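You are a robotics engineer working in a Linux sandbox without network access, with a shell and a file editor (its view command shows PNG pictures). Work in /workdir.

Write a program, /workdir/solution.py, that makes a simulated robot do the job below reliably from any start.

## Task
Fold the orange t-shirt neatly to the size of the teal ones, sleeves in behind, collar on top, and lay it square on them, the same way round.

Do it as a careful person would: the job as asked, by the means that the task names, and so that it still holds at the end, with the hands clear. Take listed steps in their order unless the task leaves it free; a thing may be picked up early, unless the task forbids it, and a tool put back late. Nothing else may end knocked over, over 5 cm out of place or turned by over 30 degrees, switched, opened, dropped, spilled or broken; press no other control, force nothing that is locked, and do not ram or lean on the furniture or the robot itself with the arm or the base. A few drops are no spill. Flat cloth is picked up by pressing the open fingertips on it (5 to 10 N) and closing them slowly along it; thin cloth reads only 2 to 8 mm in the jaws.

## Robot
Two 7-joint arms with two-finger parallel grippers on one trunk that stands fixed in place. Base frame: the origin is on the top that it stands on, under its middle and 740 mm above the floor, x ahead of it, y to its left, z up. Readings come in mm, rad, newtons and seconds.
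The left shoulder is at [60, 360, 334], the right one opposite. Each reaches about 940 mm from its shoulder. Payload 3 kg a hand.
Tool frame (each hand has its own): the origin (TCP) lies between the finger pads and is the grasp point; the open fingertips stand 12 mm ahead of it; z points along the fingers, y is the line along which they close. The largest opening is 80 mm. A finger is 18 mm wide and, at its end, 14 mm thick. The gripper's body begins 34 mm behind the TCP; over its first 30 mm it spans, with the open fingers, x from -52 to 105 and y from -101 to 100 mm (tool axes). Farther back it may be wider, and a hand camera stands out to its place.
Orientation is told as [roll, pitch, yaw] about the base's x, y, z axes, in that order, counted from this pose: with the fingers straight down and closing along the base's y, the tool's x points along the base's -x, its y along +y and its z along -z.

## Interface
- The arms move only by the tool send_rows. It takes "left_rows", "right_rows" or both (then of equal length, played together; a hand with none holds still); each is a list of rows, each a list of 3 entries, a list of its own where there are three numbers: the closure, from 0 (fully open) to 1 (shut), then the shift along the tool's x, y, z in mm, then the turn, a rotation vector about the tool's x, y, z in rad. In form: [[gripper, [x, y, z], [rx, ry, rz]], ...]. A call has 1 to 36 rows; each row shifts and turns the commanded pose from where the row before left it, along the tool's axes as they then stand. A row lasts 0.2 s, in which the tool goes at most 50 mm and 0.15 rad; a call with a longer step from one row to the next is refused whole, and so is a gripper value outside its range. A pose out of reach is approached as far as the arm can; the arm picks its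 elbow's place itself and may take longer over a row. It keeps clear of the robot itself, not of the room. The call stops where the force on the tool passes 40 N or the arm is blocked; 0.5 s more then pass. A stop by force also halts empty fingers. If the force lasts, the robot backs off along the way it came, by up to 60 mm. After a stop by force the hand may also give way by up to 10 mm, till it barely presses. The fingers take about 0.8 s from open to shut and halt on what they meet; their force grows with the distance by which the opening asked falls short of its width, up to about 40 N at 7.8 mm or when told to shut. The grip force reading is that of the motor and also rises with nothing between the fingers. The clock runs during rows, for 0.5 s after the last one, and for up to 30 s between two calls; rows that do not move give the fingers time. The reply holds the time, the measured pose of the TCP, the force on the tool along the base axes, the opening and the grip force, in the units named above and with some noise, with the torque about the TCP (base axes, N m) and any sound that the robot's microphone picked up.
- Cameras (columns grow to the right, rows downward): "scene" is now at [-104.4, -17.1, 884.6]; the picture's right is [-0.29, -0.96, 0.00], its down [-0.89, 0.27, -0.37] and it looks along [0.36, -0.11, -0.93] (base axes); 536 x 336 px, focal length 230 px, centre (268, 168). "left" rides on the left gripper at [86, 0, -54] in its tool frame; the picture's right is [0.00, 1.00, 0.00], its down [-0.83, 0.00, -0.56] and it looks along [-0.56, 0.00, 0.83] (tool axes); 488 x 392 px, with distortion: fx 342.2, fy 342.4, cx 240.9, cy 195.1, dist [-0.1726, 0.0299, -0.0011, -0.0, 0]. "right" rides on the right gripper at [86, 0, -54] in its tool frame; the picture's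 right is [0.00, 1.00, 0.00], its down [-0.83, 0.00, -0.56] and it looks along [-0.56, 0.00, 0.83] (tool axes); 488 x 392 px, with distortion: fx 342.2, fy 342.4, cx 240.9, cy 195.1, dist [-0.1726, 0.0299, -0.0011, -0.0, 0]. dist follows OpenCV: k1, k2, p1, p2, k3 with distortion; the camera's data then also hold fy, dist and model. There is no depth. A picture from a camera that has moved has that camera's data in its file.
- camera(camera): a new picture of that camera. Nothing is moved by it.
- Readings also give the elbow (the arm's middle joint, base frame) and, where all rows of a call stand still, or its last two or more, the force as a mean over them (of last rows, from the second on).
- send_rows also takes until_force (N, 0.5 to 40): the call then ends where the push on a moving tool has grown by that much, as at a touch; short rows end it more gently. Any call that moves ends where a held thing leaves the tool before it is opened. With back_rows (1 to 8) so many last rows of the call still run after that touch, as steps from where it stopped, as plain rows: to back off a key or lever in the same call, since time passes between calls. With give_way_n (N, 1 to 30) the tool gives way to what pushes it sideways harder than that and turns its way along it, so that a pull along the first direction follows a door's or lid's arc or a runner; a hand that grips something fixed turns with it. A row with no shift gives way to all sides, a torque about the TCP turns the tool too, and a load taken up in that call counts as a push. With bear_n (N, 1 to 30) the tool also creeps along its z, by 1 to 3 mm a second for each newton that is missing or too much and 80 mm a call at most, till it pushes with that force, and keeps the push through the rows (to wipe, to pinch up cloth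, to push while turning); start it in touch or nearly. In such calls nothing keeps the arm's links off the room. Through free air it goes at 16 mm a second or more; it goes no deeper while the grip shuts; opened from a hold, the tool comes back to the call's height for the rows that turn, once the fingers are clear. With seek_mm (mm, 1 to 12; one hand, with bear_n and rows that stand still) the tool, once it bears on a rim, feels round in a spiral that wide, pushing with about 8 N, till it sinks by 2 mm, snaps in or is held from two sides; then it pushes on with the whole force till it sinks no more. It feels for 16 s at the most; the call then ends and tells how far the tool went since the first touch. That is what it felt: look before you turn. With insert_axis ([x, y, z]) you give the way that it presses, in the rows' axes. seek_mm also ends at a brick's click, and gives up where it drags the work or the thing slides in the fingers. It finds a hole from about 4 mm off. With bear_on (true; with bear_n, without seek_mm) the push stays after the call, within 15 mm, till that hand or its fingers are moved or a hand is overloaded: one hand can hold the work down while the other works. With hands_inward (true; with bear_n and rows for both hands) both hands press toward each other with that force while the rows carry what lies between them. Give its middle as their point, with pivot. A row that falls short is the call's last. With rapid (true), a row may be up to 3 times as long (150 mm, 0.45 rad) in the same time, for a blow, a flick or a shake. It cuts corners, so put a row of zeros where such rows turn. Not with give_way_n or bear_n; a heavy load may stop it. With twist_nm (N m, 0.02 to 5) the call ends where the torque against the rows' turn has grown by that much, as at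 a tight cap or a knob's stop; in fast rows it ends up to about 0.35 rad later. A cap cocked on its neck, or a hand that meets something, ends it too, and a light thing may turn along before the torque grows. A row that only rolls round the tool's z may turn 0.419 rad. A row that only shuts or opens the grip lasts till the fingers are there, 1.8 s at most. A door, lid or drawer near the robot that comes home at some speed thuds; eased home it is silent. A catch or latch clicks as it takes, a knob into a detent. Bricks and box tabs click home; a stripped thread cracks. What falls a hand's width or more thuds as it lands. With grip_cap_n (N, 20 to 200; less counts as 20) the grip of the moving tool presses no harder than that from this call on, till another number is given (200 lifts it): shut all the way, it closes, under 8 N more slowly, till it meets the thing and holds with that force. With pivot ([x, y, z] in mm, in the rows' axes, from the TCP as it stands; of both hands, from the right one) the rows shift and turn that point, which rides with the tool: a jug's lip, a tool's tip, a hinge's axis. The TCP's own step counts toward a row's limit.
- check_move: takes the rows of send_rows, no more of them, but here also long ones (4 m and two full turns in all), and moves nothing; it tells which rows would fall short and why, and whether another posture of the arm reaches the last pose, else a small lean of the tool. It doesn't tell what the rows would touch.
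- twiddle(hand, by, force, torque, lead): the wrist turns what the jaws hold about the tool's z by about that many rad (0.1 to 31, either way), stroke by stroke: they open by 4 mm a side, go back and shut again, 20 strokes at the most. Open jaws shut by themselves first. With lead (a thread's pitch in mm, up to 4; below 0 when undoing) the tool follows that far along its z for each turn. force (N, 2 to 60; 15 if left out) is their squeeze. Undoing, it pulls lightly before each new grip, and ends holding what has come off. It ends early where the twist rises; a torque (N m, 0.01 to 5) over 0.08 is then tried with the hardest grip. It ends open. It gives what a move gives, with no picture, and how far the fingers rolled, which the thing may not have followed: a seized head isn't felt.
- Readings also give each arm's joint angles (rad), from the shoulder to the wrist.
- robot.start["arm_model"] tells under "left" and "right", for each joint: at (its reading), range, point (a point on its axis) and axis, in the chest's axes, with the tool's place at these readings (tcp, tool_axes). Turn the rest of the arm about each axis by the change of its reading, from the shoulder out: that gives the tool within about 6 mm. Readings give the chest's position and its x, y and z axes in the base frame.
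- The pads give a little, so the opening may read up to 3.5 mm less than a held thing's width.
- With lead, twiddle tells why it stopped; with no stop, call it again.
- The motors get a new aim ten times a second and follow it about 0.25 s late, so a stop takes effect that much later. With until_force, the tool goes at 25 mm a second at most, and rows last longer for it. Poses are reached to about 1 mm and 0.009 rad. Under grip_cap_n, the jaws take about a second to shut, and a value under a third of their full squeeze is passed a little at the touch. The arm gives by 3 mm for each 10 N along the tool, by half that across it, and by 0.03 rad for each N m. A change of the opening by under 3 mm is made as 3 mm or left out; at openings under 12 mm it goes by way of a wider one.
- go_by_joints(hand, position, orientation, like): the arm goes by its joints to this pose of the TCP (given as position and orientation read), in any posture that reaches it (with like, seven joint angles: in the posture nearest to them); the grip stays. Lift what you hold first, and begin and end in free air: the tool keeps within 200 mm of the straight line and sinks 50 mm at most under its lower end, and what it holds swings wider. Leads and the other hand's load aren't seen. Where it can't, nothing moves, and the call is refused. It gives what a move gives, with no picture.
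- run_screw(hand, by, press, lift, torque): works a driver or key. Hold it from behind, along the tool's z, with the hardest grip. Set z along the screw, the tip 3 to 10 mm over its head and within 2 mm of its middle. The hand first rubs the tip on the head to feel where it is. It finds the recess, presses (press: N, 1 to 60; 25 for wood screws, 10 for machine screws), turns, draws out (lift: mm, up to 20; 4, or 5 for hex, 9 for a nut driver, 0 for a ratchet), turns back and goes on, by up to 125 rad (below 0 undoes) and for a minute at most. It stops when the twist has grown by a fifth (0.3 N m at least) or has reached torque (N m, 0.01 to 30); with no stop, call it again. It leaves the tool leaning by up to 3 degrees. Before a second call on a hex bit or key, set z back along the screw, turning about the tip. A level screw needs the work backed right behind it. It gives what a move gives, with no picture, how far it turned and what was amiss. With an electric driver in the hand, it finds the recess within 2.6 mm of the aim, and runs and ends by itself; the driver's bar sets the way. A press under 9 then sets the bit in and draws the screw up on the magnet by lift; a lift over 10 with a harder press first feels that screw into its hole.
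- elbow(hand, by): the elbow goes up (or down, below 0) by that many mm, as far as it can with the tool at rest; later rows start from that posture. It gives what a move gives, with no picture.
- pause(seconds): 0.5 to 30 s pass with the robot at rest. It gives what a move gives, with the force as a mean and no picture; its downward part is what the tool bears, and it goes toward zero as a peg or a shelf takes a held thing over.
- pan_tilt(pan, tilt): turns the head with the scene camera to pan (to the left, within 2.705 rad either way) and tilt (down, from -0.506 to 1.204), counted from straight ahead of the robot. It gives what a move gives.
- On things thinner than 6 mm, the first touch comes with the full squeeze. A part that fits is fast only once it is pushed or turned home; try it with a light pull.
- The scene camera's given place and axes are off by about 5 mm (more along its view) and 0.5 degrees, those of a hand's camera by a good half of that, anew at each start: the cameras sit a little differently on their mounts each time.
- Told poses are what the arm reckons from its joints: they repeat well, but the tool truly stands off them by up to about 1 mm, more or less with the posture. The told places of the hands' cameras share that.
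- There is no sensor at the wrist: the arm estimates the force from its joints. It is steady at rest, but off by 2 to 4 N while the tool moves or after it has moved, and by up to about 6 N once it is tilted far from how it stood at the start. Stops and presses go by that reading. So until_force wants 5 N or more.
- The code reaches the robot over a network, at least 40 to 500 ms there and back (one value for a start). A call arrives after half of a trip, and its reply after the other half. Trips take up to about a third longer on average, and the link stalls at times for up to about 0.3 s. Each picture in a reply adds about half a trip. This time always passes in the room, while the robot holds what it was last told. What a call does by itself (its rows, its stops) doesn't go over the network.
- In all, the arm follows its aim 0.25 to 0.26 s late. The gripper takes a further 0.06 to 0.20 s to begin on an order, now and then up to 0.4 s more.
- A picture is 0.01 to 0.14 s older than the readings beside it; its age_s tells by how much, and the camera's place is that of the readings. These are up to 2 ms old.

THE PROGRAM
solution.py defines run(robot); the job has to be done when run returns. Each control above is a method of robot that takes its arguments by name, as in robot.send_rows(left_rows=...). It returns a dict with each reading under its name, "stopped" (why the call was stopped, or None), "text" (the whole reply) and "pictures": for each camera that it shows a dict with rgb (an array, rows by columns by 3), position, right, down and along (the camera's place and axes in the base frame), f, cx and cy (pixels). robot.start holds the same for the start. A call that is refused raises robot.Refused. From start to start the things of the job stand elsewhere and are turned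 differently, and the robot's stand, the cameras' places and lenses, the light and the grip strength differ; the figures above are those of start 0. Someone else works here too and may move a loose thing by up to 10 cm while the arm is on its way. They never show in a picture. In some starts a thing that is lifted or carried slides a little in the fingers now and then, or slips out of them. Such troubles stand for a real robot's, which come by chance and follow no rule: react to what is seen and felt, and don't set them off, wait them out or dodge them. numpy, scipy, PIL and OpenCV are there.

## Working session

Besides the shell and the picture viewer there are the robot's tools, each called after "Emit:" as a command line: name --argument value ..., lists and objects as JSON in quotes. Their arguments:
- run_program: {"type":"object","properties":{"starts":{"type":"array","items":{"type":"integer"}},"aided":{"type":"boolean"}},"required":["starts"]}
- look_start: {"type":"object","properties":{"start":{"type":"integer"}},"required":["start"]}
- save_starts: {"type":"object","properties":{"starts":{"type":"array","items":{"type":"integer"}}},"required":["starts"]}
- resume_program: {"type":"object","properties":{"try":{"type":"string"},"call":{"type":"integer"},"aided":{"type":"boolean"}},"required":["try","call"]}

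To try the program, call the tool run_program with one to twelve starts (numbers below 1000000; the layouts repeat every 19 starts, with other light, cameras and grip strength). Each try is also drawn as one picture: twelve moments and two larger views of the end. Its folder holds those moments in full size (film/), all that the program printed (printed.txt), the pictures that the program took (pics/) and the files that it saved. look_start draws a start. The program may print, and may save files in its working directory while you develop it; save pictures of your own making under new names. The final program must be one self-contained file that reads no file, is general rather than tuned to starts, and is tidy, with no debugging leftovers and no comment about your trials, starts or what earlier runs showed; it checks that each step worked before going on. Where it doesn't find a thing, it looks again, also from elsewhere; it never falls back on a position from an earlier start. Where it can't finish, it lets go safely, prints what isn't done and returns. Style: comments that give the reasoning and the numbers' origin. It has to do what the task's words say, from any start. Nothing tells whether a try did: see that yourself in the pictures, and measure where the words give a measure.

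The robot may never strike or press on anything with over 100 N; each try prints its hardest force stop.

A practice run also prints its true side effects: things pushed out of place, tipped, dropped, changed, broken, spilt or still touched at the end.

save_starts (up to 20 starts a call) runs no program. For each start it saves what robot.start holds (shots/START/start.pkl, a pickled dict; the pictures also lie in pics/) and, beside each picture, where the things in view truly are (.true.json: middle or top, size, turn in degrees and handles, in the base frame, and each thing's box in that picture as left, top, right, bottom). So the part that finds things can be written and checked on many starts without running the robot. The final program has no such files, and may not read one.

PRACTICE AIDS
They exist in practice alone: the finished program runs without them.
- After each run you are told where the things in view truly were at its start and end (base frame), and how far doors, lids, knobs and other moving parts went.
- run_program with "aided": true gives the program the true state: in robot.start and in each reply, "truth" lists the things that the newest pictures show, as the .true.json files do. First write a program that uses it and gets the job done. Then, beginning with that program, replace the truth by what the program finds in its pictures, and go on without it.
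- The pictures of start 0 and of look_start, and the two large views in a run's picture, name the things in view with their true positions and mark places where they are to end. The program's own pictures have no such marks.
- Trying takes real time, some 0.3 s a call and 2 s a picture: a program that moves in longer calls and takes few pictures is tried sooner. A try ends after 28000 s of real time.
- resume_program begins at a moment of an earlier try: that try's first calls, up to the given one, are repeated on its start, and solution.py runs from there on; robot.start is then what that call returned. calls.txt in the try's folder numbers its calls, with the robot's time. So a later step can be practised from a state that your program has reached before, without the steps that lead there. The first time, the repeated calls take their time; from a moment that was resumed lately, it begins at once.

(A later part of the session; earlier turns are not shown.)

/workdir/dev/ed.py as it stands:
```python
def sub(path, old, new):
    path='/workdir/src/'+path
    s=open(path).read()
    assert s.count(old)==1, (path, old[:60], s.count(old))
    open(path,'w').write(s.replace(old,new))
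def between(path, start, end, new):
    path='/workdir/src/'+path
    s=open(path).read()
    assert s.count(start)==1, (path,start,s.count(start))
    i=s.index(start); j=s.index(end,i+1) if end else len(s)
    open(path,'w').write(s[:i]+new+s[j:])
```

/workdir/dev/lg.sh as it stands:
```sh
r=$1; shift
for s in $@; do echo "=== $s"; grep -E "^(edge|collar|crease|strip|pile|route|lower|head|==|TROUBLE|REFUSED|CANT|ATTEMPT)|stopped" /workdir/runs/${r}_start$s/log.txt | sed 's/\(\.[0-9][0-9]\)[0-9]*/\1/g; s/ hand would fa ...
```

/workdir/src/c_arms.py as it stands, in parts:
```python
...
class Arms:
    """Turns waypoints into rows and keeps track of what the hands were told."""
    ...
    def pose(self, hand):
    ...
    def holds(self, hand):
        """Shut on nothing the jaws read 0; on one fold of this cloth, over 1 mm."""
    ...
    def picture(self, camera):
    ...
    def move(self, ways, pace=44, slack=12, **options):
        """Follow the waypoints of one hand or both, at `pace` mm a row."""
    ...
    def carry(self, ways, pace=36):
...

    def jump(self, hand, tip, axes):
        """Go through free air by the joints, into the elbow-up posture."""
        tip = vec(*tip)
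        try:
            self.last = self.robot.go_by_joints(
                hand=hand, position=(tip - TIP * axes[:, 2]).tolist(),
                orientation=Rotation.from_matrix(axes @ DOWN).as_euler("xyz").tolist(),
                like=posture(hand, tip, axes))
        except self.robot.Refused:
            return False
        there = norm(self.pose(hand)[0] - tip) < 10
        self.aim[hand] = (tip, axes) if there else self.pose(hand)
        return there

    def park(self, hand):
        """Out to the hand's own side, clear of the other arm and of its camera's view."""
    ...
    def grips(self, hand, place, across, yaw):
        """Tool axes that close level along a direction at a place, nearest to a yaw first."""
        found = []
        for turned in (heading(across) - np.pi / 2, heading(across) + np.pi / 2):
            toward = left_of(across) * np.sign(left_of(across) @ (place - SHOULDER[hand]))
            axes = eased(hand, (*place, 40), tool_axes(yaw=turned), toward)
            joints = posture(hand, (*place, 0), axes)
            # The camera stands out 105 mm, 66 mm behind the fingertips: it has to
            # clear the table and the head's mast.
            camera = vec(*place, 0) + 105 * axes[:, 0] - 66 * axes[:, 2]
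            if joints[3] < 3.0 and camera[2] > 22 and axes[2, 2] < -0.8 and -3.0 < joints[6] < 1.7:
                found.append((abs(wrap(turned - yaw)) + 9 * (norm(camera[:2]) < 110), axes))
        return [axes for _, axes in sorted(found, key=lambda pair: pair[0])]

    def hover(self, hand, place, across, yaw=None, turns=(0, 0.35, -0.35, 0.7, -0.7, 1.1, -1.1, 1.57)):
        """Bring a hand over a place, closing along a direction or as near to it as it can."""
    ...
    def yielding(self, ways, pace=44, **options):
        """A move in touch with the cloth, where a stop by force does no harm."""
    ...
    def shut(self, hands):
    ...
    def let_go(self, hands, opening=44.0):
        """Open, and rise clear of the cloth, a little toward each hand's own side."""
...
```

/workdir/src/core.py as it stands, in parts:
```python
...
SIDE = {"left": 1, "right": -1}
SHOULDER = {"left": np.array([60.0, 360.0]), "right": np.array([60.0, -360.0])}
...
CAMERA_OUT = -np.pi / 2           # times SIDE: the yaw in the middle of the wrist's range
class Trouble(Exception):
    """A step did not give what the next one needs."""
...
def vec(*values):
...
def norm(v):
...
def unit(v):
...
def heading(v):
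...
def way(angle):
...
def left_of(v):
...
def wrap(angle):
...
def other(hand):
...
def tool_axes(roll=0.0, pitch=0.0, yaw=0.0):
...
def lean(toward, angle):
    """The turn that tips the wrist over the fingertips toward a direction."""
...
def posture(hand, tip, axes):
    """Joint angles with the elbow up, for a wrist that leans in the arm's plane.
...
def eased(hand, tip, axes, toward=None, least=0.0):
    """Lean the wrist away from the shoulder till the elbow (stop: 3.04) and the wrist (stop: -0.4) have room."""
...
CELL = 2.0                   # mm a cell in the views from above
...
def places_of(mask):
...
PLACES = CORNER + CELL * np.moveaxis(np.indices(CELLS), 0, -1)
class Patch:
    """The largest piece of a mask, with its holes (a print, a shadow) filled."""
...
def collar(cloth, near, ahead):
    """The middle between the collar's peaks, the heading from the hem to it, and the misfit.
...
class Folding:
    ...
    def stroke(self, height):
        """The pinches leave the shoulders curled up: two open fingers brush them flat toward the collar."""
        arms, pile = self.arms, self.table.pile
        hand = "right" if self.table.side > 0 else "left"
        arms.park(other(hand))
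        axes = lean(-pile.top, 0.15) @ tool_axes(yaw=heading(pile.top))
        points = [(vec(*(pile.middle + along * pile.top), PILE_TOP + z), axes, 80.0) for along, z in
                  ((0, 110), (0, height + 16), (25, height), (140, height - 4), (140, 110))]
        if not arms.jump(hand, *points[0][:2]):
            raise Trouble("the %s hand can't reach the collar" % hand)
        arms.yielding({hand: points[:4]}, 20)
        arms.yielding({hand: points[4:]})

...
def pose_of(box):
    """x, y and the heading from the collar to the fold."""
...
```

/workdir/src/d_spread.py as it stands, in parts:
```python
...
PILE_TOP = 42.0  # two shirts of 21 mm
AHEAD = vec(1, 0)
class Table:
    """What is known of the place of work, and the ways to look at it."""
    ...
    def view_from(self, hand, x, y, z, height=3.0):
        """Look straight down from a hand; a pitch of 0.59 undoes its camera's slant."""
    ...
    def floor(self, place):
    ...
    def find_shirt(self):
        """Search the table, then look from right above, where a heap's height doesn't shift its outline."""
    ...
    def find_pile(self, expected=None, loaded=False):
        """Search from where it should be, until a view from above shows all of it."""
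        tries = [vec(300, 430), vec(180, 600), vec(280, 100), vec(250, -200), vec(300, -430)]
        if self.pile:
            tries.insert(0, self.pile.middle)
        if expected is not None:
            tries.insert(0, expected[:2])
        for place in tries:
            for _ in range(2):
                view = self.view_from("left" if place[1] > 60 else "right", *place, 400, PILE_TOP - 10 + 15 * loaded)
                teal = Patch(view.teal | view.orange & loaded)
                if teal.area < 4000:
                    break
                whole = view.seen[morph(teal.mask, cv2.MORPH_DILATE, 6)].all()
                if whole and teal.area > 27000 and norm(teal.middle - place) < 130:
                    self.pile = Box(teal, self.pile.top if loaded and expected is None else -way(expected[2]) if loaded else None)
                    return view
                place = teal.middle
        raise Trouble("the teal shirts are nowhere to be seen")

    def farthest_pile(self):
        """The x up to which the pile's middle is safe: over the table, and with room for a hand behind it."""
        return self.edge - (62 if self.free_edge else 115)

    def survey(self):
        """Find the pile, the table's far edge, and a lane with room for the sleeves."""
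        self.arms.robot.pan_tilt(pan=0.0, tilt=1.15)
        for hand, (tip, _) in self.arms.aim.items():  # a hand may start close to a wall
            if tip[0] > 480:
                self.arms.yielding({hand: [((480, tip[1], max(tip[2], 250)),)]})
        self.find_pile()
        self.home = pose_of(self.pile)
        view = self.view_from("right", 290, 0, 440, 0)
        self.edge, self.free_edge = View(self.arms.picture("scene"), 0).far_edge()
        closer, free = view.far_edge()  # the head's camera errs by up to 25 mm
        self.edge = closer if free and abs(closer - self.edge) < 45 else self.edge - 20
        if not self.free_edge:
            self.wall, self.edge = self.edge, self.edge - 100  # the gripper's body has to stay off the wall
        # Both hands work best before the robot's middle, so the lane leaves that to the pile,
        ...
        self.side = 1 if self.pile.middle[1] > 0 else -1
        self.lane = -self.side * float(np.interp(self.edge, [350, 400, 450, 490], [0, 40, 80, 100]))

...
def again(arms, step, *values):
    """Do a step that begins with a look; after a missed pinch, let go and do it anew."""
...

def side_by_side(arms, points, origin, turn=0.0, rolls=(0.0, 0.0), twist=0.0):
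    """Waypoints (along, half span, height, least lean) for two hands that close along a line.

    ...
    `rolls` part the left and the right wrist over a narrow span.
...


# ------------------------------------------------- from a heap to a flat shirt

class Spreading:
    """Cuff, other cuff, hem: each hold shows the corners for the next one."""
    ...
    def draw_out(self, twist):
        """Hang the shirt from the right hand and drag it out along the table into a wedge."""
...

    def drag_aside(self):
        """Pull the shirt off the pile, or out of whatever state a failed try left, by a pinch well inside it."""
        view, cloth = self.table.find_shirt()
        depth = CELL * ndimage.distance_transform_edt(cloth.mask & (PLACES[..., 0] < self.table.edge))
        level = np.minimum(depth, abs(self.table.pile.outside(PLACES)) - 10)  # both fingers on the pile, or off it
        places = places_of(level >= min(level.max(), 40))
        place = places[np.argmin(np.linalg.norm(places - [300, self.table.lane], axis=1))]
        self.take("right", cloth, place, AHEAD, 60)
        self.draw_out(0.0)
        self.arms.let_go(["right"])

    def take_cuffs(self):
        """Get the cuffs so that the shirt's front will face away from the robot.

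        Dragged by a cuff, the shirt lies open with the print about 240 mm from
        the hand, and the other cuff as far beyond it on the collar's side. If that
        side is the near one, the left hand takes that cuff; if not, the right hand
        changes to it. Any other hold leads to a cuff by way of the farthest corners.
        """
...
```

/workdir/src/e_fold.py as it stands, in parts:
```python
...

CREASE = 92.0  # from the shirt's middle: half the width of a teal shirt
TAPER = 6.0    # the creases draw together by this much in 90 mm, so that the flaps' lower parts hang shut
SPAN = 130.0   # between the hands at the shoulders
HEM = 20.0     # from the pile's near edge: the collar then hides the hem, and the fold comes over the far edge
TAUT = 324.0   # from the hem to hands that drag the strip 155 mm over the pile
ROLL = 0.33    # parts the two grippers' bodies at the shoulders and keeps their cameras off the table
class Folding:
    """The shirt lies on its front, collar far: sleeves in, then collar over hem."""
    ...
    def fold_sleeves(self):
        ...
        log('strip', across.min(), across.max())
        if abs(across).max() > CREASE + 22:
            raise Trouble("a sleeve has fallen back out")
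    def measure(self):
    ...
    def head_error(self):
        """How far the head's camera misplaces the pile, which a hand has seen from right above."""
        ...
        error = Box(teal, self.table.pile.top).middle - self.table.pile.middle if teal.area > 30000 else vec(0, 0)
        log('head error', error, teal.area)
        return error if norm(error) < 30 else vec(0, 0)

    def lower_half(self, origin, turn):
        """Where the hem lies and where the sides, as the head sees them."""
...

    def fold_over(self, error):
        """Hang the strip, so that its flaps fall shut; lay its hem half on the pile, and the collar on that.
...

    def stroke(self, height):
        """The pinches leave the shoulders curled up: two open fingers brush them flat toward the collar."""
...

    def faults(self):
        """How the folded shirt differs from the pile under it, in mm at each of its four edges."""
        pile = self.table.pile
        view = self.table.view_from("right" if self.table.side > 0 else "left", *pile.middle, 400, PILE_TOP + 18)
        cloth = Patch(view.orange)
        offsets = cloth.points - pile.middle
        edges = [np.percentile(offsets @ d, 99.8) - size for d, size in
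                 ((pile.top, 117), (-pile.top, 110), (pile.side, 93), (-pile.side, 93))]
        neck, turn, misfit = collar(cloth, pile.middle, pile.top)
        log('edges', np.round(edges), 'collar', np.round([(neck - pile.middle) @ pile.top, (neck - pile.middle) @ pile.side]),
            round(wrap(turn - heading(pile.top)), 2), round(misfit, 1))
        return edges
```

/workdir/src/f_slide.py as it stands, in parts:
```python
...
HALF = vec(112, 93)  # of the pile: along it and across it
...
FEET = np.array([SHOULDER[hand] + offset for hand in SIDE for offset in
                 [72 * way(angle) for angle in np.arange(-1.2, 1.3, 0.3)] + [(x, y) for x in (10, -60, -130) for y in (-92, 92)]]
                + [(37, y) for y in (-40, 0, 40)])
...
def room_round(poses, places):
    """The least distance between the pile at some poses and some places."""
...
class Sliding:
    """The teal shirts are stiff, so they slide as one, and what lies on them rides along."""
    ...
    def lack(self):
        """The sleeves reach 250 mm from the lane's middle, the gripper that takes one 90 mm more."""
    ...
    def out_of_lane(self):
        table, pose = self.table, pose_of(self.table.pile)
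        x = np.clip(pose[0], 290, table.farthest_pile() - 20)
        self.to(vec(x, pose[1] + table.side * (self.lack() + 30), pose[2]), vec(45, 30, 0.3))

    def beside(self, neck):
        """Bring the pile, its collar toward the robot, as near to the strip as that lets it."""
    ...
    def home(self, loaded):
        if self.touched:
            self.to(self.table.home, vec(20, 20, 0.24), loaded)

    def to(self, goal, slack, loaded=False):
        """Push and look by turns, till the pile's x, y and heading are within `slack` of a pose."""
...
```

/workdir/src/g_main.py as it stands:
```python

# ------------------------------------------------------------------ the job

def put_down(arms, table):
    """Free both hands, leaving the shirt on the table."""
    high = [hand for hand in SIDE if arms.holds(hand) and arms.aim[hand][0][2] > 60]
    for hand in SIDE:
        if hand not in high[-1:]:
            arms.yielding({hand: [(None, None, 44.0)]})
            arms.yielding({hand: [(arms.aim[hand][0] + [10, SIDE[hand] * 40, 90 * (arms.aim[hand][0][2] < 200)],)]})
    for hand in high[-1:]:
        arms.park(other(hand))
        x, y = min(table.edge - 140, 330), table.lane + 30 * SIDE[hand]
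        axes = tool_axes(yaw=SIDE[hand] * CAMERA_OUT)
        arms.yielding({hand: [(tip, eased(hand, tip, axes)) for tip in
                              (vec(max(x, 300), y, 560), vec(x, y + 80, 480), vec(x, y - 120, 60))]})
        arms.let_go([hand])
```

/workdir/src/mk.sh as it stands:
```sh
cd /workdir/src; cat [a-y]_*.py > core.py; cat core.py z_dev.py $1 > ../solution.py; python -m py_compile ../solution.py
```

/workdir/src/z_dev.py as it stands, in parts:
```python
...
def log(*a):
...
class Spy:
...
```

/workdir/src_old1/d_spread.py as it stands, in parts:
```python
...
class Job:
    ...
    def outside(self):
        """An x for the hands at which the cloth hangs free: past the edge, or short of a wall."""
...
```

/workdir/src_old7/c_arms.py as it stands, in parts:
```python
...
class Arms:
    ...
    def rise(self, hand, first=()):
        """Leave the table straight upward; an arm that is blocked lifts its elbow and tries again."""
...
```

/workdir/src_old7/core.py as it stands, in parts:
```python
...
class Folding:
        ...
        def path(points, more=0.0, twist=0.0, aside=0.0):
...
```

```bash
cd /workdir/dev; python - <<'E'
from ed import *
# --- arms
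sub('c_arms.py','''    def jump(self, hand, tip, axes):
        """Go through free air by the joints, into the elbow-up posture."""
        tip = vec(*tip)
''','''    def rise(self, hand):
        """Get a low hand up into free air; where the arm is cramped, away from its shoulder."""
        for away in (0, 50, 110):
            tip, axes = self.aim[hand]
            if tip[2] > 100:
                return
            if away:
                self.raise_elbow(hand)
            tip = vec(*(tip[:2] + away * unit(tip[:2] - SHOULDER[hand])), 150)
            self.yielding({hand: [(tip, eased(hand, tip, axes))]})

    def raise_elbow(self, hand):
        if self.last[hand + "_elbow"][2] < 560:
            try:
                self.last = self.robot.elbow(hand=hand, by=200)
            except self.robot.Refused:
                pass

    def jump(self, hand, tip, axes):
        """Go through free air by the joints, into the elbow-up posture."""
        self.rise(hand)
        tip = vec(*tip)
''')
sub('c_arms.py','''            axes = eased(hand, (*place, 40), tool_axes(yaw=turned), toward)
''','''            # Near the other arm's shoulder, the wrist leans away from that too.
            beyond = place - SHOULDER[other(hand)]
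            least = np.clip((290 - norm(beyond)) / 170, 0, 0.45) * (toward @ unit(beyond) > 0.5)
            axes = eased(hand, (*place, 40), tool_axes(yaw=turned), toward, least)
''')
# --- table
sub('d_spread.py','[0, 40, 80, 100]','[0, 35, 60, 100]')
sub('d_spread.py','''self.pile.top if loaded and expected is None else -way(expected[2]) if loaded else None)
                    return view''','''-way(expected[2]) if loaded else None)
                    if loaded:  # the orange collar hides the teal one's hollow and shifts the middle
                        self.pile.middle -= np.clip((self.pile.length - 215) / 2, 0, 15) * self.pile.top
                    return''')
sub('d_spread.py','self.edge - (62 if','self.edge - (54 if')
between('d_spread.py','def side_by_side','# ------------------------------------------------- from a heap','''def side_by_side(arms, points, origin, turn=0.0, rolls=(0.0, 0.0), tilt=0.0):
    """Waypoints (along, half span, height, least lean) for two hands that close along a line.

    The line starts at `origin` and heads by `turn`. The cameras point outward;
    `rolls` part the left and the right wrist over a narrow span, and the left
    hand is higher than the right one by `tilt`.
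    """
    ways, ahead = {hand: [] for hand in SIDE}, way(turn)
    last = {hand: arms.aim[hand][0] for hand in SIDE}
    for along, half, height, *least in points:
        goal = {hand: vec(*(along * ahead + side * half * left_of(ahead)), height + side * tilt / 2) + origin
                for hand, side in SIDE.items()}
        count = int(np.ceil(max(max(norm(goal[h] - last[h]) for h in SIDE), 1) / 108))
        for (hand, side), roll in zip(SIDE.items(), rolls):
            upright = lean(side * left_of(ahead), roll) @ tool_axes(yaw=turn + side * CAMERA_OUT)
            for part in np.arange(1, count + 1) / count:
                tip = last[hand] + (goal[hand] - last[hand]) * part
                ways[hand].append((tip, eased(hand, tip, upright, ahead, *least)))
        last = goal
    return ways


''')
between('d_spread.py','    def drag_aside','    def take_cuffs','''    def drag_aside(self):
        """Pull the shirt off the pile, or out of whatever state a failed try left, by a pinch well inside it."""
        arms, table = self.arms, self.table
        _, cloth = table.find_shirt()
        depth = CELL * ndimage.distance_transform_edt(cloth.mask & (PLACES[..., 0] < table.edge))
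        level = np.minimum(depth, abs(table.pile.outside(PLACES)) - 10)  # both fingers on the pile, or off it
        places = places_of(level >= min(level.max(), 35))
        place = places[np.argmin(np.linalg.norm(places - [300, table.lane], axis=1))]
        arms.park("left")
        arms.hover("right", place, AHEAD)
        arms.move({"right": [((*place, table.floor(place) + 55), None, 50.0)]})
        # How many layers lie here is not known, so the touch is felt for.
        arms.yielding({"right": [((*place, table.floor(place) + 1),)]}, 10, until_force=8)
        arms.shut(["right"])
        self.draw_out(0.0)
        arms.let_go(["right"])

''')
# --- folding
sub('e_fold.py','CREASE = 92.0  # from the shirt\'s middle: half the width of a teal shirt','CREASE = 89.0  # from the shirt\'s middle: half a teal shirt\'s width, less 3 mm that a crease spreads')
between('e_fold.py','HEM = 20.0','ROLL =','''TAUT = 336.0   # from the pile's near edge to hands 155 mm over it, which then draw the hem 30 mm onto it
''')
sub('e_fold.py','CREASE + 22','CREASE + 34')
sub('e_fold.py','''        log('head error', error, teal.area)
        return error if norm(error) < 30 else vec(0, 0)''','''        log('head error', error, teal.area)
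        return error''')
between('e_fold.py','    def fold_over','    def stroke','''    def over_pile(self, points, pace, cupped=0.0, tilt=0.0, aside=0.0):
        """Carry the strip along the pile. Points: from its near edge, over its top, and the wrists' least lean."""
        pile, ahead = self.table.pile, -self.table.pile.top
        origin = vec(*(pile.middle - pile.length / 2 * ahead + aside * left_of(ahead)), PILE_TOP)
        rolls = ROLL + cupped + self.table.side * vec(-0.13, 0.13)  # the wrist nearer to its shoulder needs the room
        self.arms.carry(side_by_side(self.arms, [(x, SPAN / 2, z, least) for x, z, least in points],
                                     origin, heading(ahead), rolls, tilt), pace)

    def lay_lower_half(self, error):
        """Hang the strip, so that its flaps fall shut, and lay its hem half on the pile; tell whether it lies well.

        The hem is set down a little short and drawn up over the pile's edge, which
        flattens it and sets its place. With both flaps shut it is under 190 mm wide.
        If not, it is hung again with the wrists rolled outward, which cups it; and
        a hand 2 mm higher than the other swings it 1 mm to that side.
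        """
        arms, pile = self.arms, self.table.pile
        near_edge, x, half = pile.middle + pile.length / 2 * pile.top, arms.aim["left"][0][0], SPAN / 2
        arms.carry(side_by_side(arms, [(x - 5, half, 70), (x - 30, half, 270), (max(x - 60, near_edge[0]), half, 500, 0.45)],
                                (0, self.neck[1], 0), 0.0, (ROLL, ROLL)))
        short, cupped, tilt = 5.0, 0.0, 10.0 * self.table.side
        for tries in range(5):
            # Leaning far ahead, the wrists keep the elbows from swinging back off the table.
            self.over_pile([(150, 330, 0.4)] * (tries > 0) + [(30 - short, 470, 0.6)] * 3, 36, cupped, tilt, tilt / 3)
            self.over_pile([(15 - short, 458, 0.6)] + [(-short, z, 0.6) for z in (450, 445, 440)]
                           + [(15 - short, 400, 0.55), (70, 345, 0.45)], 30, cupped, tilt, tilt / 3)
            self.over_pile([(200, 235, 0.3), (TAUT, 155, 0.25)], 26)
            hem, sides = self.lower_half(near_edge + error, heading(-pile.top))
            width = np.ptp(sides)
            if width < 192 and abs(sides).max() < 97 and hem < 44:
                if hem < 16:
                    self.over_pile([(TAUT + min(28 - hem, 50), 155, 0.25)], 16)
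                return True
            if width > 205 and cupped == 0.5:
                break
            short = min(short + max(hem - 36, 0), 30)
            cupped = min(cupped + 0.35 * (width > 182), 0.5)
            tilt = np.clip(tilt - 1.4 * sides.mean(), -30, 30)
        return False

    def lay_upper_half(self):
        """The hands come back on an arc about the fold, and slip off the shoulders over the pile's near end."""
        arms = self.arms
        for hand in SIDE:  # an elbow that has swung out would fall lower still
            arms.raise_elbow(hand)
        self.over_pile([(250, 180, 0.25), (205, 160, 0.35), (150, 112, 0.35)], 30)
        self.over_pile([(110, 72, 0.35), (84, 46, 0.35), (66, 33, 0.35)], 24)
        back = vec(*self.table.pile.top, 0)
        arms.yielding({hand: [(arms.aim[hand][0] + 18 * back + [0, 0, 5], None, 60.0, 4), (None,)] for hand in SIDE})
        clear = {hand: arms.aim[hand][0] + [10, side * 20, 110] for hand, side in SIDE.items()}
        arms.yielding({hand: [(tip - [10, side * 17, 55], None, 60.0), (tip, eased(hand, tip, arms.aim[hand][1], AHEAD))]
                       for (hand, side), tip in zip(SIDE.items(), clear.values())})

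''')
between('e_fold.py','    def faults',None,'''    def faults(self):
        """What keeps the folded shirt from being neat and square on the pile.

        The limits are the task's (25 mm for size and edges, 15 mm for what sticks
        out), less a few mm for the measure. The hand that saw the pile looks, so that
        its camera's error cancels; each side from outside it, where what hangs down shows.
        """
        table, pile = self.table, self.table.pile
        hand, faults, beyond = "left" if pile.middle[1] > 60 else "right", [], []
        for outward in (pile.side, -pile.side):
            view = table.view_from(hand, *(pile.middle + 180 * outward), 400, PILE_TOP + 10)
            cloth = Patch(view.orange)
            if cloth.area < 20000:
                return ["it does not lie on the pile"]
            along, out = (cloth.points - pile.middle) @ pile.top, (cloth.points - pile.middle) @ outward
            edge = [out[abs(along - place) < 5].max(initial=0) - HALF[1] for place in range(-90, 81, 10)]
            beyond.append(out.max() - HALF[1])
            log('side', np.round(edge).astype(int).tolist(), round(beyond[-1]))
            if beyond[-1] > 15 or beyond[-1] - np.median(edge) > 16:
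                faults.append("something sticks out at a side")
            if np.percentile(edge, 20) < -21:
                faults.append("a side falls short of the pile's")
        view = table.view_from(hand, *pile.middle, 400, PILE_TOP + 18)
        cloth = Patch(view.orange)
        along = (cloth.points - pile.middle) @ pile.top
        ends = vec(np.percentile(along, 99.8) - 117, -np.percentile(along, 0.2) - 110)  # the collar's peaks, the fold
        neck, turn, misfit = collar(cloth, pile.middle, pile.top)
        kite, _ = view.kite(cloth)
        middle = (beyond[0] - beyond[1]) / 2
        log('edges', ends.round(), np.round(beyond), 'collar', round((neck - pile.middle) @ pile.side - middle), round(wrap(turn - heading(pile.top)), 2),
            round(misfit, 1), 'kite', kite is not None and round((kite - pile.middle) @ pile.side - middle), 'teal', view.teal.sum() * 4)
        if not -21 < sum(beyond) < 22 or abs(ends.sum()) > 21:
            faults.append("it is not the pile's size")
        if ends.min() < -20 or ends.max() > 15 or view.teal.sum() * CELL ** 2 > 7000:
            faults.append("it does not cover the pile")
        if misfit > 4.2 or abs((neck - pile.middle) @ pile.side - middle) > 18 or abs(wrap(turn - heading(pile.top))) > 0.2:
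            faults.append("its collar does not lie flat in the middle")
        if kite is None or abs((kite - pile.middle) @ pile.side - middle) > 22:
            faults.append("its front is not smooth and straight")
        return faults
''')
# --- sliding
sub('f_slide.py','''        x = np.clip(pose[0], 290, table.farthest_pile() - 20)
        self.to(vec(x, pose[1] + table.side * (self.lack() + 30), pose[2]), vec(45, 30, 0.3))''',
'''        x = np.clip(pose[0], 310, table.farthest_pile() - 20)
        self.to(vec(x, table.lane + table.side * 455, np.clip(pose[2], -0.05, 0.05)), vec(40, 28, 0.2))''')
sub('f_slide.py','''        if self.touched:
            self.to(self.table.home, vec(20, 20, 0.24), loaded)''','''        """Back to where the pile lay; by up to 20 mm farther from the robot's feet, so that the shirt stays clear of them."""
        if self.touched:
            home = self.table.home
            shift = np.clip(45 - room_round(home[None], FEET), 0, 20)
            goals = [home + [*(shift * way(angle)), 0] for angle in np.arange(0, 6.2, np.pi / 8)]
            self.to(max(goals, key=lambda goal: room_round(goal[None], FEET)), vec(22 - shift / 4, 22 - shift / 3, 0.24), loaded)''')
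open('/workdir/src/g_main.py','w').write('''
# ------------------------------------------------------------------ the job

TRIES = 5


def put_down(arms, table):
    """Free both hands, leaving the shirt on the table."""
    carrier = [hand for hand in SIDE if arms.holds(hand) and arms.aim[hand][0][2] > 60][-1:]
    for hand in SIDE:
        if hand not in carrier:
            arms.yielding({hand: [(None, None, 44.0)]})
            arms.yielding({hand: [(arms.aim[hand][0] + [10, SIDE[hand] * 40, 90 * (arms.aim[hand][0][2] < 200)],)]})
    for hand in carrier:
        arms.park(other(hand))
        x, y = min(table.edge - 140, 330), table.lane + 30 * SIDE[hand]
        axes = tool_axes(yaw=SIDE[hand] * CAMERA_OUT)
        arms.yielding({hand: [(tip, eased(hand, tip, axes)) for tip in
                              (vec(max(x, 300), y, 560), vec(x, y + 80, 480), vec(x, y - 120, 60))]})
        arms.yielding({hand: [(None, None, 44.0)]})
        arms.rise(hand)


def fold(arms, table, sliding, anew, last):
    """One try, from a heap to the folded shirt on the pile; returns its faults."""
    spreading, folding = Spreading(arms, table), Folding(arms, table)
    if anew:
        again(arms, spreading.drag_aside)
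        table.find_pile()
        log('== aside')
    if sliding.lack() > 0:
        table.cloth_outline = table.find_shirt()[1].outline
        sliding.out_of_lane()
        log('== out')
    spreading.run()
    log('== flat')
    folding.fold_sleeves()
    log('== sleeves')
    sliding.beside(folding.neck)
    error = folding.head_error()
    if norm(error) > 25:  # more than that camera errs: the pile has been moved
        table.find_pile()
        sliding.beside(folding.neck)
        error = folding.head_error()
    log('== beside')
    again(arms, folding.take_shoulders)
    if not folding.lay_lower_half(error) and not last:
        raise Trouble("the shirt's sides do not stay folded in")
    folding.lay_upper_half()
    folding.stroke(32)
    faults = folding.faults()
    if faults and not any("side" in fault for fault in faults):  # a curl or a wave may need a closer stroke
        folding.stroke(28)
        faults = folding.faults()
    return faults


def run(robot):
    arms = Arms(Spy(robot))
    table = Table(arms)
    sliding = Sliding(arms, table)
    try:
        table.survey()
    except Trouble as trouble:
        print("The shirt is not folded:", trouble)
        return
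    log('edge', table.edge, table.free_edge, table.lane, table.pile.middle)
    for tries in range(TRIES):
        last = tries == TRIES - 1 or arms.last["time"] > LATE
        try:
            faults, on_pile = fold(arms, table, sliding, tries > 0, last), True
        except (Trouble, robot.Refused) as trouble:
            faults, on_pile = [str(trouble)], False
            log('TROUBLE', trouble); arms.picture('scene')
            put_down(arms, table)
        log('ATTEMPT', tries, arms.last['time'], faults)
        if last or not faults:
            break
    for fault in faults:
        print("The shirt is not neatly folded on the pile:", fault)
    try:
        if not on_pile:
            again(arms, Spreading(arms, table).drag_aside)
            table.cloth_outline = table.find_shirt()[1].outline
            table.find_pile()
        sliding.home(on_pile)
        log('== home')
    except (Trouble, robot.Refused) as trouble:
        print("The pile is not back in its place:", trouble)
        log('TROUBLE', trouble)
        put_down(arms, table)
    for hand in SIDE:
        arms.park(hand)
''')
open('/workdir/src/t0.py','w').write('LATE=250\n')
E
cd ../src; sh mk.sh t0.py; cat ../dev/pl.py; grep -n "HEM\b" *.py | grep -v "^core\|^t[0-9]"
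```

```text
import sys,time; sys.path.insert(0,'/workdir/src')
import core; from core import *
core.log=lambda *a: print('   ',*a)
L={0:(290,264,88,496),1:(289,472,93,493),2:(292,431,91,488),3:(282,493,60,496),5:(335,328,100,490),6:(290,408,101,442),7:(135,570,62,346),8:(276,472,82,490),9:(312,253,89,494),10:(274,495,87,447),11:(306,483,102,489),12:(215,160,67,399),13:(300,484,68,487),14:(81,586,71,396),15:(167,544,82,396),16:(281,409,108,494),17:(242,575,89,445),18:(286,403,92,440),4:(170,-167,-99,501)}
for k,(x,y,yaw,E) in L.items():
    if len(sys.argv)>1 and str(k) not in sys.argv[1].split(','): continue
    t=Table(None); t.edge=E; t.free_edge=k!=4; t.wall=605 if k==4 else np.inf; s=Sliding(None,t)
    core.VARIANT=["C"]; sd=np.sign(y); t.home=vec(x,y,np.radians(yaw-90)); lane=-sd*np.interp(E,[346,396,445,490],[0,40,80,100]); W=vec(min(t.farthest_pile()-4,max(E-145,315)),lane+sd*226,-.03*sd); H=t.home
    strip=np.array([(x,lane+sd*v) for x in np.arange(E-320,E-50,10) for v in(-105,105)])
    print(k,H.round(2),W)
    for a,b,l,ob in ((H,W,vec(22,17,.18),np.vstack([FEET,strip])),(W,H,vec(20,20,.24),FEET)):
        t0=time.time()
        try: s.plan(a,b,l,ob,[])
        except Trouble as e: print('    ',e)
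        if time.time()-t0>2: print('    %.1fs'%(time.time()-t0))
```

```bash
cd /workdir/dev; python - <<'E'
from ed import *
sub('e_fold.py','''        if not arms.jump(hand, *points[0][:2]):
            raise Trouble("the %s hand can't reach the collar" % hand)
        arms.yielding({hand: points[:4]}, 20)
        arms.yielding({hand: points[4:]})''','''        if arms.jump(hand, *points[0][:2]):
            arms.yielding({hand: points[:4]}, 20)
            arms.yielding({hand: points[4:]})''')
sub('g_main.py','if not on_pile:','if sliding.touched and not on_pile:')
E
cat > pl.py <<'E'
import sys,time; sys.path.insert(0,'/workdir/src')
import core; from core import *
core.log=lambda *a: print('   ',*a) if a[0]=='route' and not quiet[0] else None
quiet=[False]
L={0:(290,264,88,496),1:(289,472,93,493),2:(292,431,91,488),3:(282,493,60,496),5:(335,328,100,490),6:(290,408,101,442),7:(135,570,62,349),8:(276,472,82,490),9:(312,253,89,494),10:(274,495,87,447),11:(306,483,102,489),12:(212,163,67,396),13:(300,484,68,487),14:(81,586,71,396),15:(169,541,82,396),16:(281,409,108,494),17:(242,575,89,445),18:(286,403,92,440),4:(170,-167,-99,501)}
class B(Box):
    def __init__(s,p): s.middle=p[:2].copy(); s.top=-way(p[2]); s.side=-left_of(s.top); s.length,s.width=215,177
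for k,(x,y,yaw,E) in L.items():
    if len(sys.argv)>1 and str(k) not in sys.argv[1].split(','): continue
    t=Table(None); t.edge=E; t.free_edge=k!=4; t.wall=605 if k==4 else np.inf; s=Sliding(None,t)
    t.side=int(np.sign(y)); t.home=vec(x,y,wrap(np.radians(yaw-90))); t.lane=-t.side*np.interp(E,[350,400,450,490],[0,35,60,100]); t.pile=B(t.home); s.touched=True
    t.find_pile=lambda e=None,l=False: setattr(t,'pile',B(e))
    def drive(p): quiet[0]=True; return p.end
    s.drive=drive
    heap={12:(198,-156),4:(150,100)}.get(k,(230,-40))
    print(k,t.home.round(2),'room',room_round(t.home[None],FEET).round())
    def do(name,f):
        t0=time.time(); quiet[0]=False
        try: f()
        except Trouble as e: print('    ',name,e)
        print('      ->',name,pose_of(t.pile).round(2),'%.1fs'%(time.time()-t0))
    if s.lack()>0:
        t.cloth_outline=np.array([vec(*heap)+110*way(a) for a in np.arange(0,6.28,.02)]); do('out',s.out_of_lane)
    t.cloth_outline=np.array([(x,t.lane+v) for v in(-100,100) for x in np.arange(E-320,E-50,2)])
    do('beside',lambda: s.beside(vec(E-50,t.lane)))
    P=t.pile; do('home',lambda: s.home(True))
    if k in (7,12,14): t.pile=P; t.cloth_outline=np.array([(x,y) for x in(200,420) for y in np.arange(-350,t.lane+80,2)]); do('out again',s.out_of_lane); t.cloth_outline=np.array([(x,t.lane+v) for v in(-100,100) for x in np.arange(E-320,E-50,2)]); do('beside',lambda: s.beside(vec(E-50,t.lane)))
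E
cd ../src; sh mk.sh t0.py; cd ../dev; python pl.py 0,3,6,7,12,14,15,17 | cut -c1-220; grep -n "find_pile" ../src/[a-g]_*.py | cut -c1-140
```

```text
0 [ 2.90e+02  2.64e+02 -3.00e-02] room 49.0
../src/d_spread.py:81:    def find_pile(self, expected=None, loaded=False):
../src/d_spread.py:113:        self.find_pile()
../src/f_slide.py:182:            table.find_pile()
../src/f_slide.py:193:                table.find_pile(expected, loaded)
../src/g_main.py:29:        table.find_pile()
../src/g_main.py:42:        table.find_pile()
../src/g_main.py:85:            table.find_pile()Traceback (most recent call last):
  File "/workdir/dev/pl.py", line 23, in <module>
    t.cloth_outline=np.array([vec(*heap)+110*way(a) for a in np.arange(0,6.28,.02)]); do('out',s.out_of_lane)
                                                                                      ~~^^^^^^^^^^^^^^^^^^^^^
  File "/workdir/dev/pl.py", line 19, in do
    try: f()
         ~^^
  File "/workdir/src/core.py", line 1328, in out_of_lane
    self.to(vec(x, table.lane + table.side * 455, np.clip(pose[2], -0.05, 0.05)), vec(40, 28, 0.2))
    ~~~~~~~^^^^^^^^^^^^^^^^^^^^^^^^^^^^^^^^^^^^^^^^^^^^^^^^^^^^^^^^^^^^^^^^^^^^^^^^^^^^^^^^^^^^^^^^
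  File "/workdir/src/core.py", line 1355, in to
    log('pile', pose.round(2).tolist(), 'goal', goal.round(2).tolist(), table.pile.length.round(), table.pile.width.round())
                                                                        ^^^^^^^^^^^^^^^^^^^^^^^
AttributeError: 'int' object has no attribute 'round'
```

```bash
cd /workdir/dev; sed -i 's/s.length,s.width=215,177/s.length,s.width=vec(215,177)/; s/^quiet=\[False\]/quiet=[False]; np.set_printoptions(suppress=True)/' pl.py; python pl.py 0,3,6,7,12,14,15,17 | cut -c1-220
```

```text
0 [290.   264.    -0.03] room 49.0
    route 292 [('l', 1, 0.45, 0, 92, [293.2, 355.59, -0.03])]
      -> out [293.2  355.59  -0.03] 0.0s
    route 1008 [('l', 3, 0.3, 0, 228, [285.25, 127.94, -0.03]), ('r', 0, 0.3, 0, 60, [345.0, 126.0, -0.03])]
      -> beside [345.   126.    -0.03] 0.0s
    route 595 [('l', 1, 0.45, 0, 136, [349.08, 262.08, -0.03]), ('l', 2, 0.45, 0, 59, [290.0, 264.0, -0.03])]
      -> home [290.   264.    -0.03] 0.0s
3 [282.   493.    -0.52] room 51.0
    route 901 [('l', 0, 0.45, 0.35, 166, [425.69, 410.04, -0.52]), ('l', 3, 0.3, 0, 295, [345.0, 126.0, -0.03])]
      -> beside [332.4  130.2   -0.12] 0.1s
    route 854 [('l', 1, 0.45, 0, 322, [394.73, 445.77, -0.27]), ('l', 2, 0.45, 0, 122, [282.0, 493.0, -0.52])]
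      -> home [279.58 486.08  -0.4 ] 0.0s
6 [290.   408.     0.19] room 51.0
    route 910 [('l', 3, 0.3, 0, 157, [331.34, 256.86, 0.34]), ('l', 3, 0.3, 0, 88, [345.0, 170.0, -0.03])]
      -> beside [346.95 170.35   0.01] 0.1s
    route 673 [('l', 2, 0.45, 0, 32, [314.73, 169.87, 0.01]), ('l', 1, 0.45, 0, 239, [290.0, 408.0, 0.19])]
      -> home [297.16 408.53   0.13] 0.0s
7 [135.   570.    -0.49] room 42.0
    route 1613 [('l', 0, 0.45, 0.35, 90, [214.47, 527.75, -0.49]), ('l', 0, 0.45, 0.35, 90, [293.93, 485.5, -0.49]), ('l', 3, 0.45, 0, 147, [277.3, 339.89, 0.26]), ('l', 3, 0.45, 0, 119, [291.0, 222.0, -0.03])]
      -> beside [285.67 221.62  -0.12] 1.1s
    route 1035 [('l', 1, 0.45, 0, 314, [299.78, 534.87, 0.03]), ('l', 2, 0.45, 0, 168, [136.26, 573.05, -0.49])]
      -> home [134.56 563.12  -0.37] 0.1s
    route 449 [('r', 1, 0.45, 0, 233, [293.82, 454.34, 0.05])]
      -> out again [293.82 454.34   0.05] 0.0s
    route 497 [('l', 3, 0.45, 0, 232, [285.69, 222.19, -0.12])]
      -> beside [285.69 222.19  -0.12] 0.0s
12 [212.  163.   -0.4] room 34.0
    route 705 [('r', 1, 0.45, 0, 277, [287.32, 429.22, -0.15])]
      -> out [287.32 429.22  -0.15] 0.0s
    route 1344 [('l', 3, 0.45, 0, 45, [289.0, 384.25, 0.23]), ('l', 3, 0.3, 0, 117, [323.61, 272.37, 0.38]), ('l', 3, 0.3, 0, 84, [338.0, 189.8, -0.03])]
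      -> beside [341.68 190.61   0.06] 0.6s
    route 618 [('l', 3, 0.3, 0, 62, [340.76, 129.1, -0.09]), ('l', 2, 0.45, 0, 123, [221.88, 158.91, -0.4])]
      -> home [220.52 151.68  -0.28] 0.0s
    route 433 [('l', 1, 0.45, 0, 232, [340.52, 422.89, -0.05])]
      -> out again [340.52 422.89  -0.05] 0.0s
    route 449 [('l', 3, 0.45, 0, 233, [325.98, 190.55, -0.08])]
      -> beside [325.98 190.55  -0.08] 0.0s
14 [ 81.   586.    -0.33] room 37.0
    route 1288 [('l', 0, 0.45, 0.35, 250, [317.38, 504.61, -0.33]), ('l', 3, 0.45, 0, 113, [313.81, 391.77, 0.27]), ('l', 3, 0.45, 0, 203, [338.0, 189.8, -0.03])]
      -> beside [333.44 189.36  -0.07] 0.5s
    route 1083 [('l', 1, 0.45, 0, 372, [333.44, 560.94, 0.08]), ('l', 2, 0.45, 0, 252, [83.95, 593.13, -0.33])]
      -> home [ 83.21 585.62  -0.27] 0.1s
    route 433 [('l', 1, 0.45, 0, 233, [342.17, 422.04, 0.0])]
      -> out again [342.17 422.04   0.  ] 0.0s
    route 432 [('l', 3, 0.45, 0, 232, [333.47, 189.97, -0.07])]
      -> beside [333.47 189.97  -0.07] 0.0s
15 [169.   541.    -0.14] room 9.0
    route 1211 [('l', 0, 0.3, 0.35, 160, [327.44, 518.73, -0.14]), ('l', 3, 0.45, 0, 199, [329.51, 319.93, 0.16]), ('l', 3, 0.45, 0, 130, [338.0, 189.8, -0.03])]
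      -> beside [335.07 189.67  -0.08] 0.9s
    route 932 [('l', 1, 0.45, 0, 378, [306.73, 566.88, 0.22]), ('l', 2, 0.45, 0, 138, [169.0, 561.0, -0.14])]
      -> home [169.85 552.78  -0.02] 0.1s
17 [242.   575.    -0.02] room 58.0
    route 952 [('l', 0, 0.45, 0.35, 113, [354.6, 573.03, -0.02]), ('l', 3, 0.45, 0, 405, [345.0, 168.5, -0.03])]
      -> beside [354.1  168.49   0.02] 0.0s
    route 902 [('l', 1, 0.45, 0, 414, [316.92, 580.54, 0.17]), ('l', 2, 0.45, 0, 75, [242.0, 575.0, -0.02])]
      -> home [242.6  570.54   0.1 ] 0.1s
```

Emit:
look_start --start 23

```text
time: 0.0
left_position: [461.2, 488.3, 307.0]
left_orientation: [0.0, 0.0, -0.002]
left_ft_force: [0.0, 0.0, 0.0]
left_wrist_torque: [0.0, 0.0, 0.0]
left_finger_gap: 80.0
left_gripper_force: 0.0
left_joint angles: [-0.307, -0.353, -0.002, 2.513, -0.002, 0.981, -0.311]
left_elbow: [30.1, 351.0, 659.1]
right_position: [485.0, 5.0, 347.7]
right_orientation: [0.0, 0.0, 0.0]
right_ft_force: [0.0, 0.0, 0.0]
right_wrist_torque: [0.0, 0.0, 0.0]
right_finger_gap: 80.0
right_gripper_force: 0.2
right_joint angles: [0.621, 0.026, 0.089, 1.995, -0.003, 1.121, 0.712]
right_elbow: [129.0, -300.9, 648.1]
chest position: [0.0, 0.0, 334.0]
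chest axes: [[1.0, 0.0, 0.0], [0.0, 1.0, 0.0], [0.0, 0.0, 1.0]]
head pan, tilt: [0.469, 1.161]
pictures: runs/067_start23/pics/000_scene.png, runs/067_start23/pics/000_right.png, runs/067_start23/pics/000_left.png
```

```bash
cd /workdir; ls -d runs/*_start4 runs/*_start23 runs/*_start42 runs/*_start61 runs/*_start80 2>/dev/null; W=200 sh dev/lg.sh 056 4 | tail -20; ls runs/056_start4/pics | grep png | tr '\n' ' '
```

```text
runs/004_start4
runs/042_start4
runs/056_start4
runs/057_start4
runs/067_start23
=== 4
jump t=2.6 r=3 r [597 -37 341] F1 g80.0 u51 q[ 0.5  0.2  0.   1.7 -0.   1.2  0.4] stopped (right hand): the force on the tool passed its limit at 40 N (the readings are fro
jump t=6.1 r=8 r [597 -72 345] F-1 g80.0 u36 q[ 0.5  0.2  0.   1.8 -0.   1.2  0.3] stopped (right hand): the force on the tool passed its limit at 40 N (the readings are fro
jump t=9.9 r=15 r [ 597 -147  348] F-2 g80.0 u8 q[ 0.4  0.1 -0.   1.9 -0.   1.1  0.2] stopped (right hand): the force on the tool passed its limit at 40 N (the readings are fro
edge 501.0 False 110.0 [ 167.87  -163.34]
REFUSED go_by_joints right [264. 210. 390.] it found no way there; nothing moved
REFUSED go_by_joints right [118. 205. 142.] it found no way there; nothing moved
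REFUSED go_by_joints right [118. 205. 142.] it found no way there; nothing moved
REFUSED go_by_joints right [118. 205. 142.] it found no way there; nothing moved
REFUSED go_by_joints right [118. 205. 142.] it found no way there; nothing moved
REFUSED go_by_joints right [118. 205. 142.] it found no way there; nothing moved
REFUSED go_by_joints right [118. 205. 142.] it found no way there; nothing moved
REFUSED go_by_joints right [118. 205. 142.] it found no way there; nothing moved
REFUSED go_by_joints right [118. 205. 142.] it found no way there; nothing moved
REFUSED go_by_joints right [118. 205. 142.] it found no way there; nothing moved
REFUSED go_by_joints right [118. 205. 142.] it found no way there; nothing moved
REFUSED go_by_joints right [118. 205. 142.] it found no way there; nothing moved
TROUBLE the right hand can't reach the cloth there
000_left.png 000_right.png 000_scene.png 004_left.png 008_left.png 012_left.png 015_right.png 018_right.png 019_scene.png 021_right.png 023_right.png 036_scene.png 
```

View /workdir/runs/056_start4/film.png

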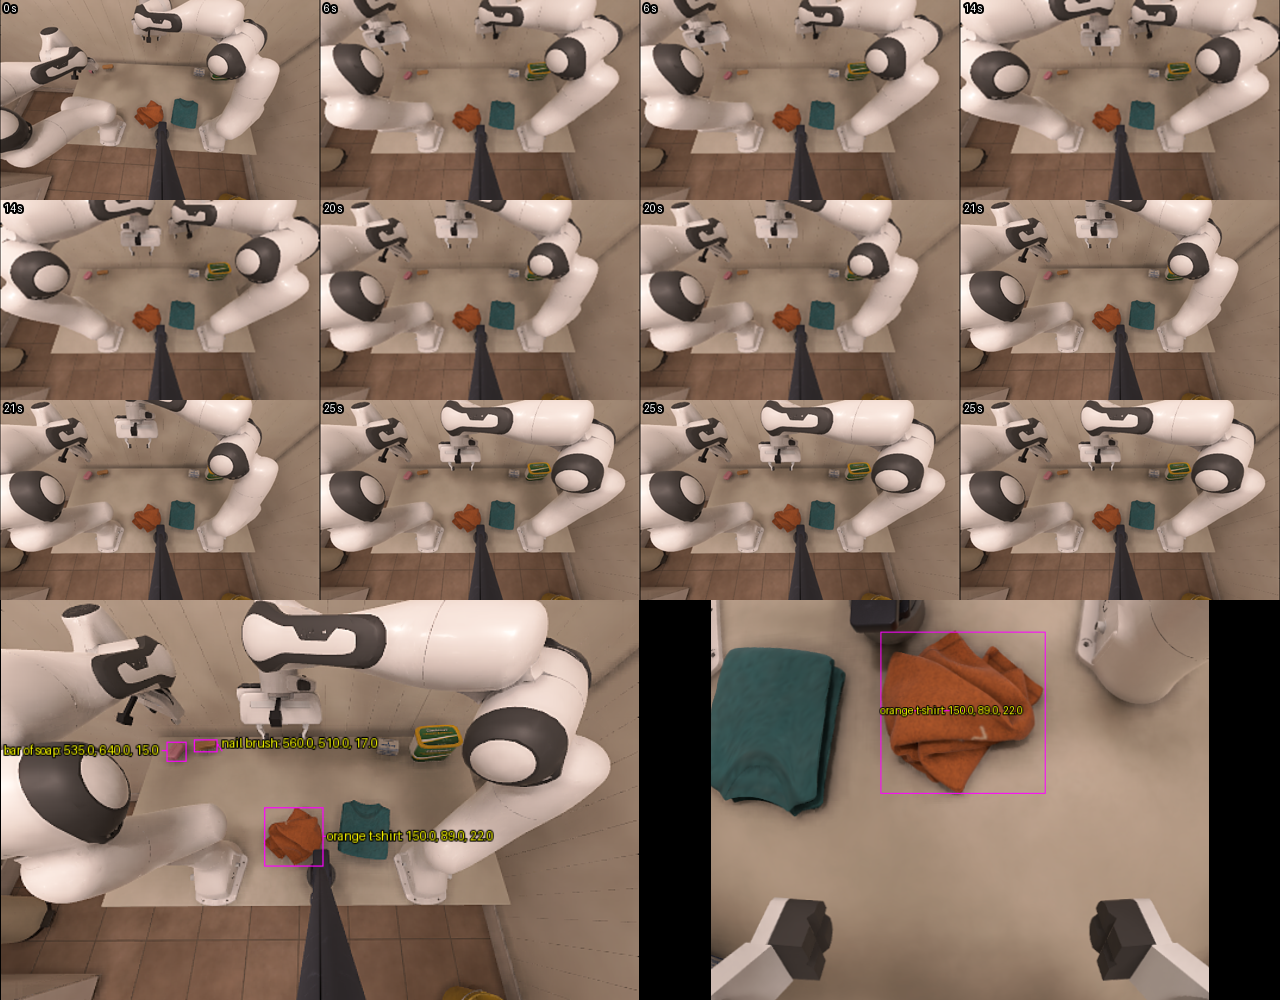

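```bash
cd /workdir/dev; python tv.py 056 2 -250,750,-700,700 0 4:19:18:15:36; ls ../runs/057_start4/pics | grep png | tr '\n' ' '; W=200 sh lg.sh 057 4 | tail
```

```text
000_left.png 000_right.png 000_scene.png 004_left.png 008_left.png 012_left.png 016_right.png 018_right.png 019_scene.png === 4
jump t=2.7 r=2 r [597 -43 342] F0 g80.0 u48 q[ 0.5  0.2  0.   1.7 -0.   1.2  0.4] stopped (right hand): the force on the tool passed its limit at 40 N (the readings are fro
jump t=6.2 r=6 r [597 -86 345] F-1 g80.0 u30 q[ 0.5  0.1  0.   1.8 -0.   1.2  0.3] stopped (right hand): the force on the tool passed its limit at 40 N (the readings are fro
edge 501.0 110.0
```

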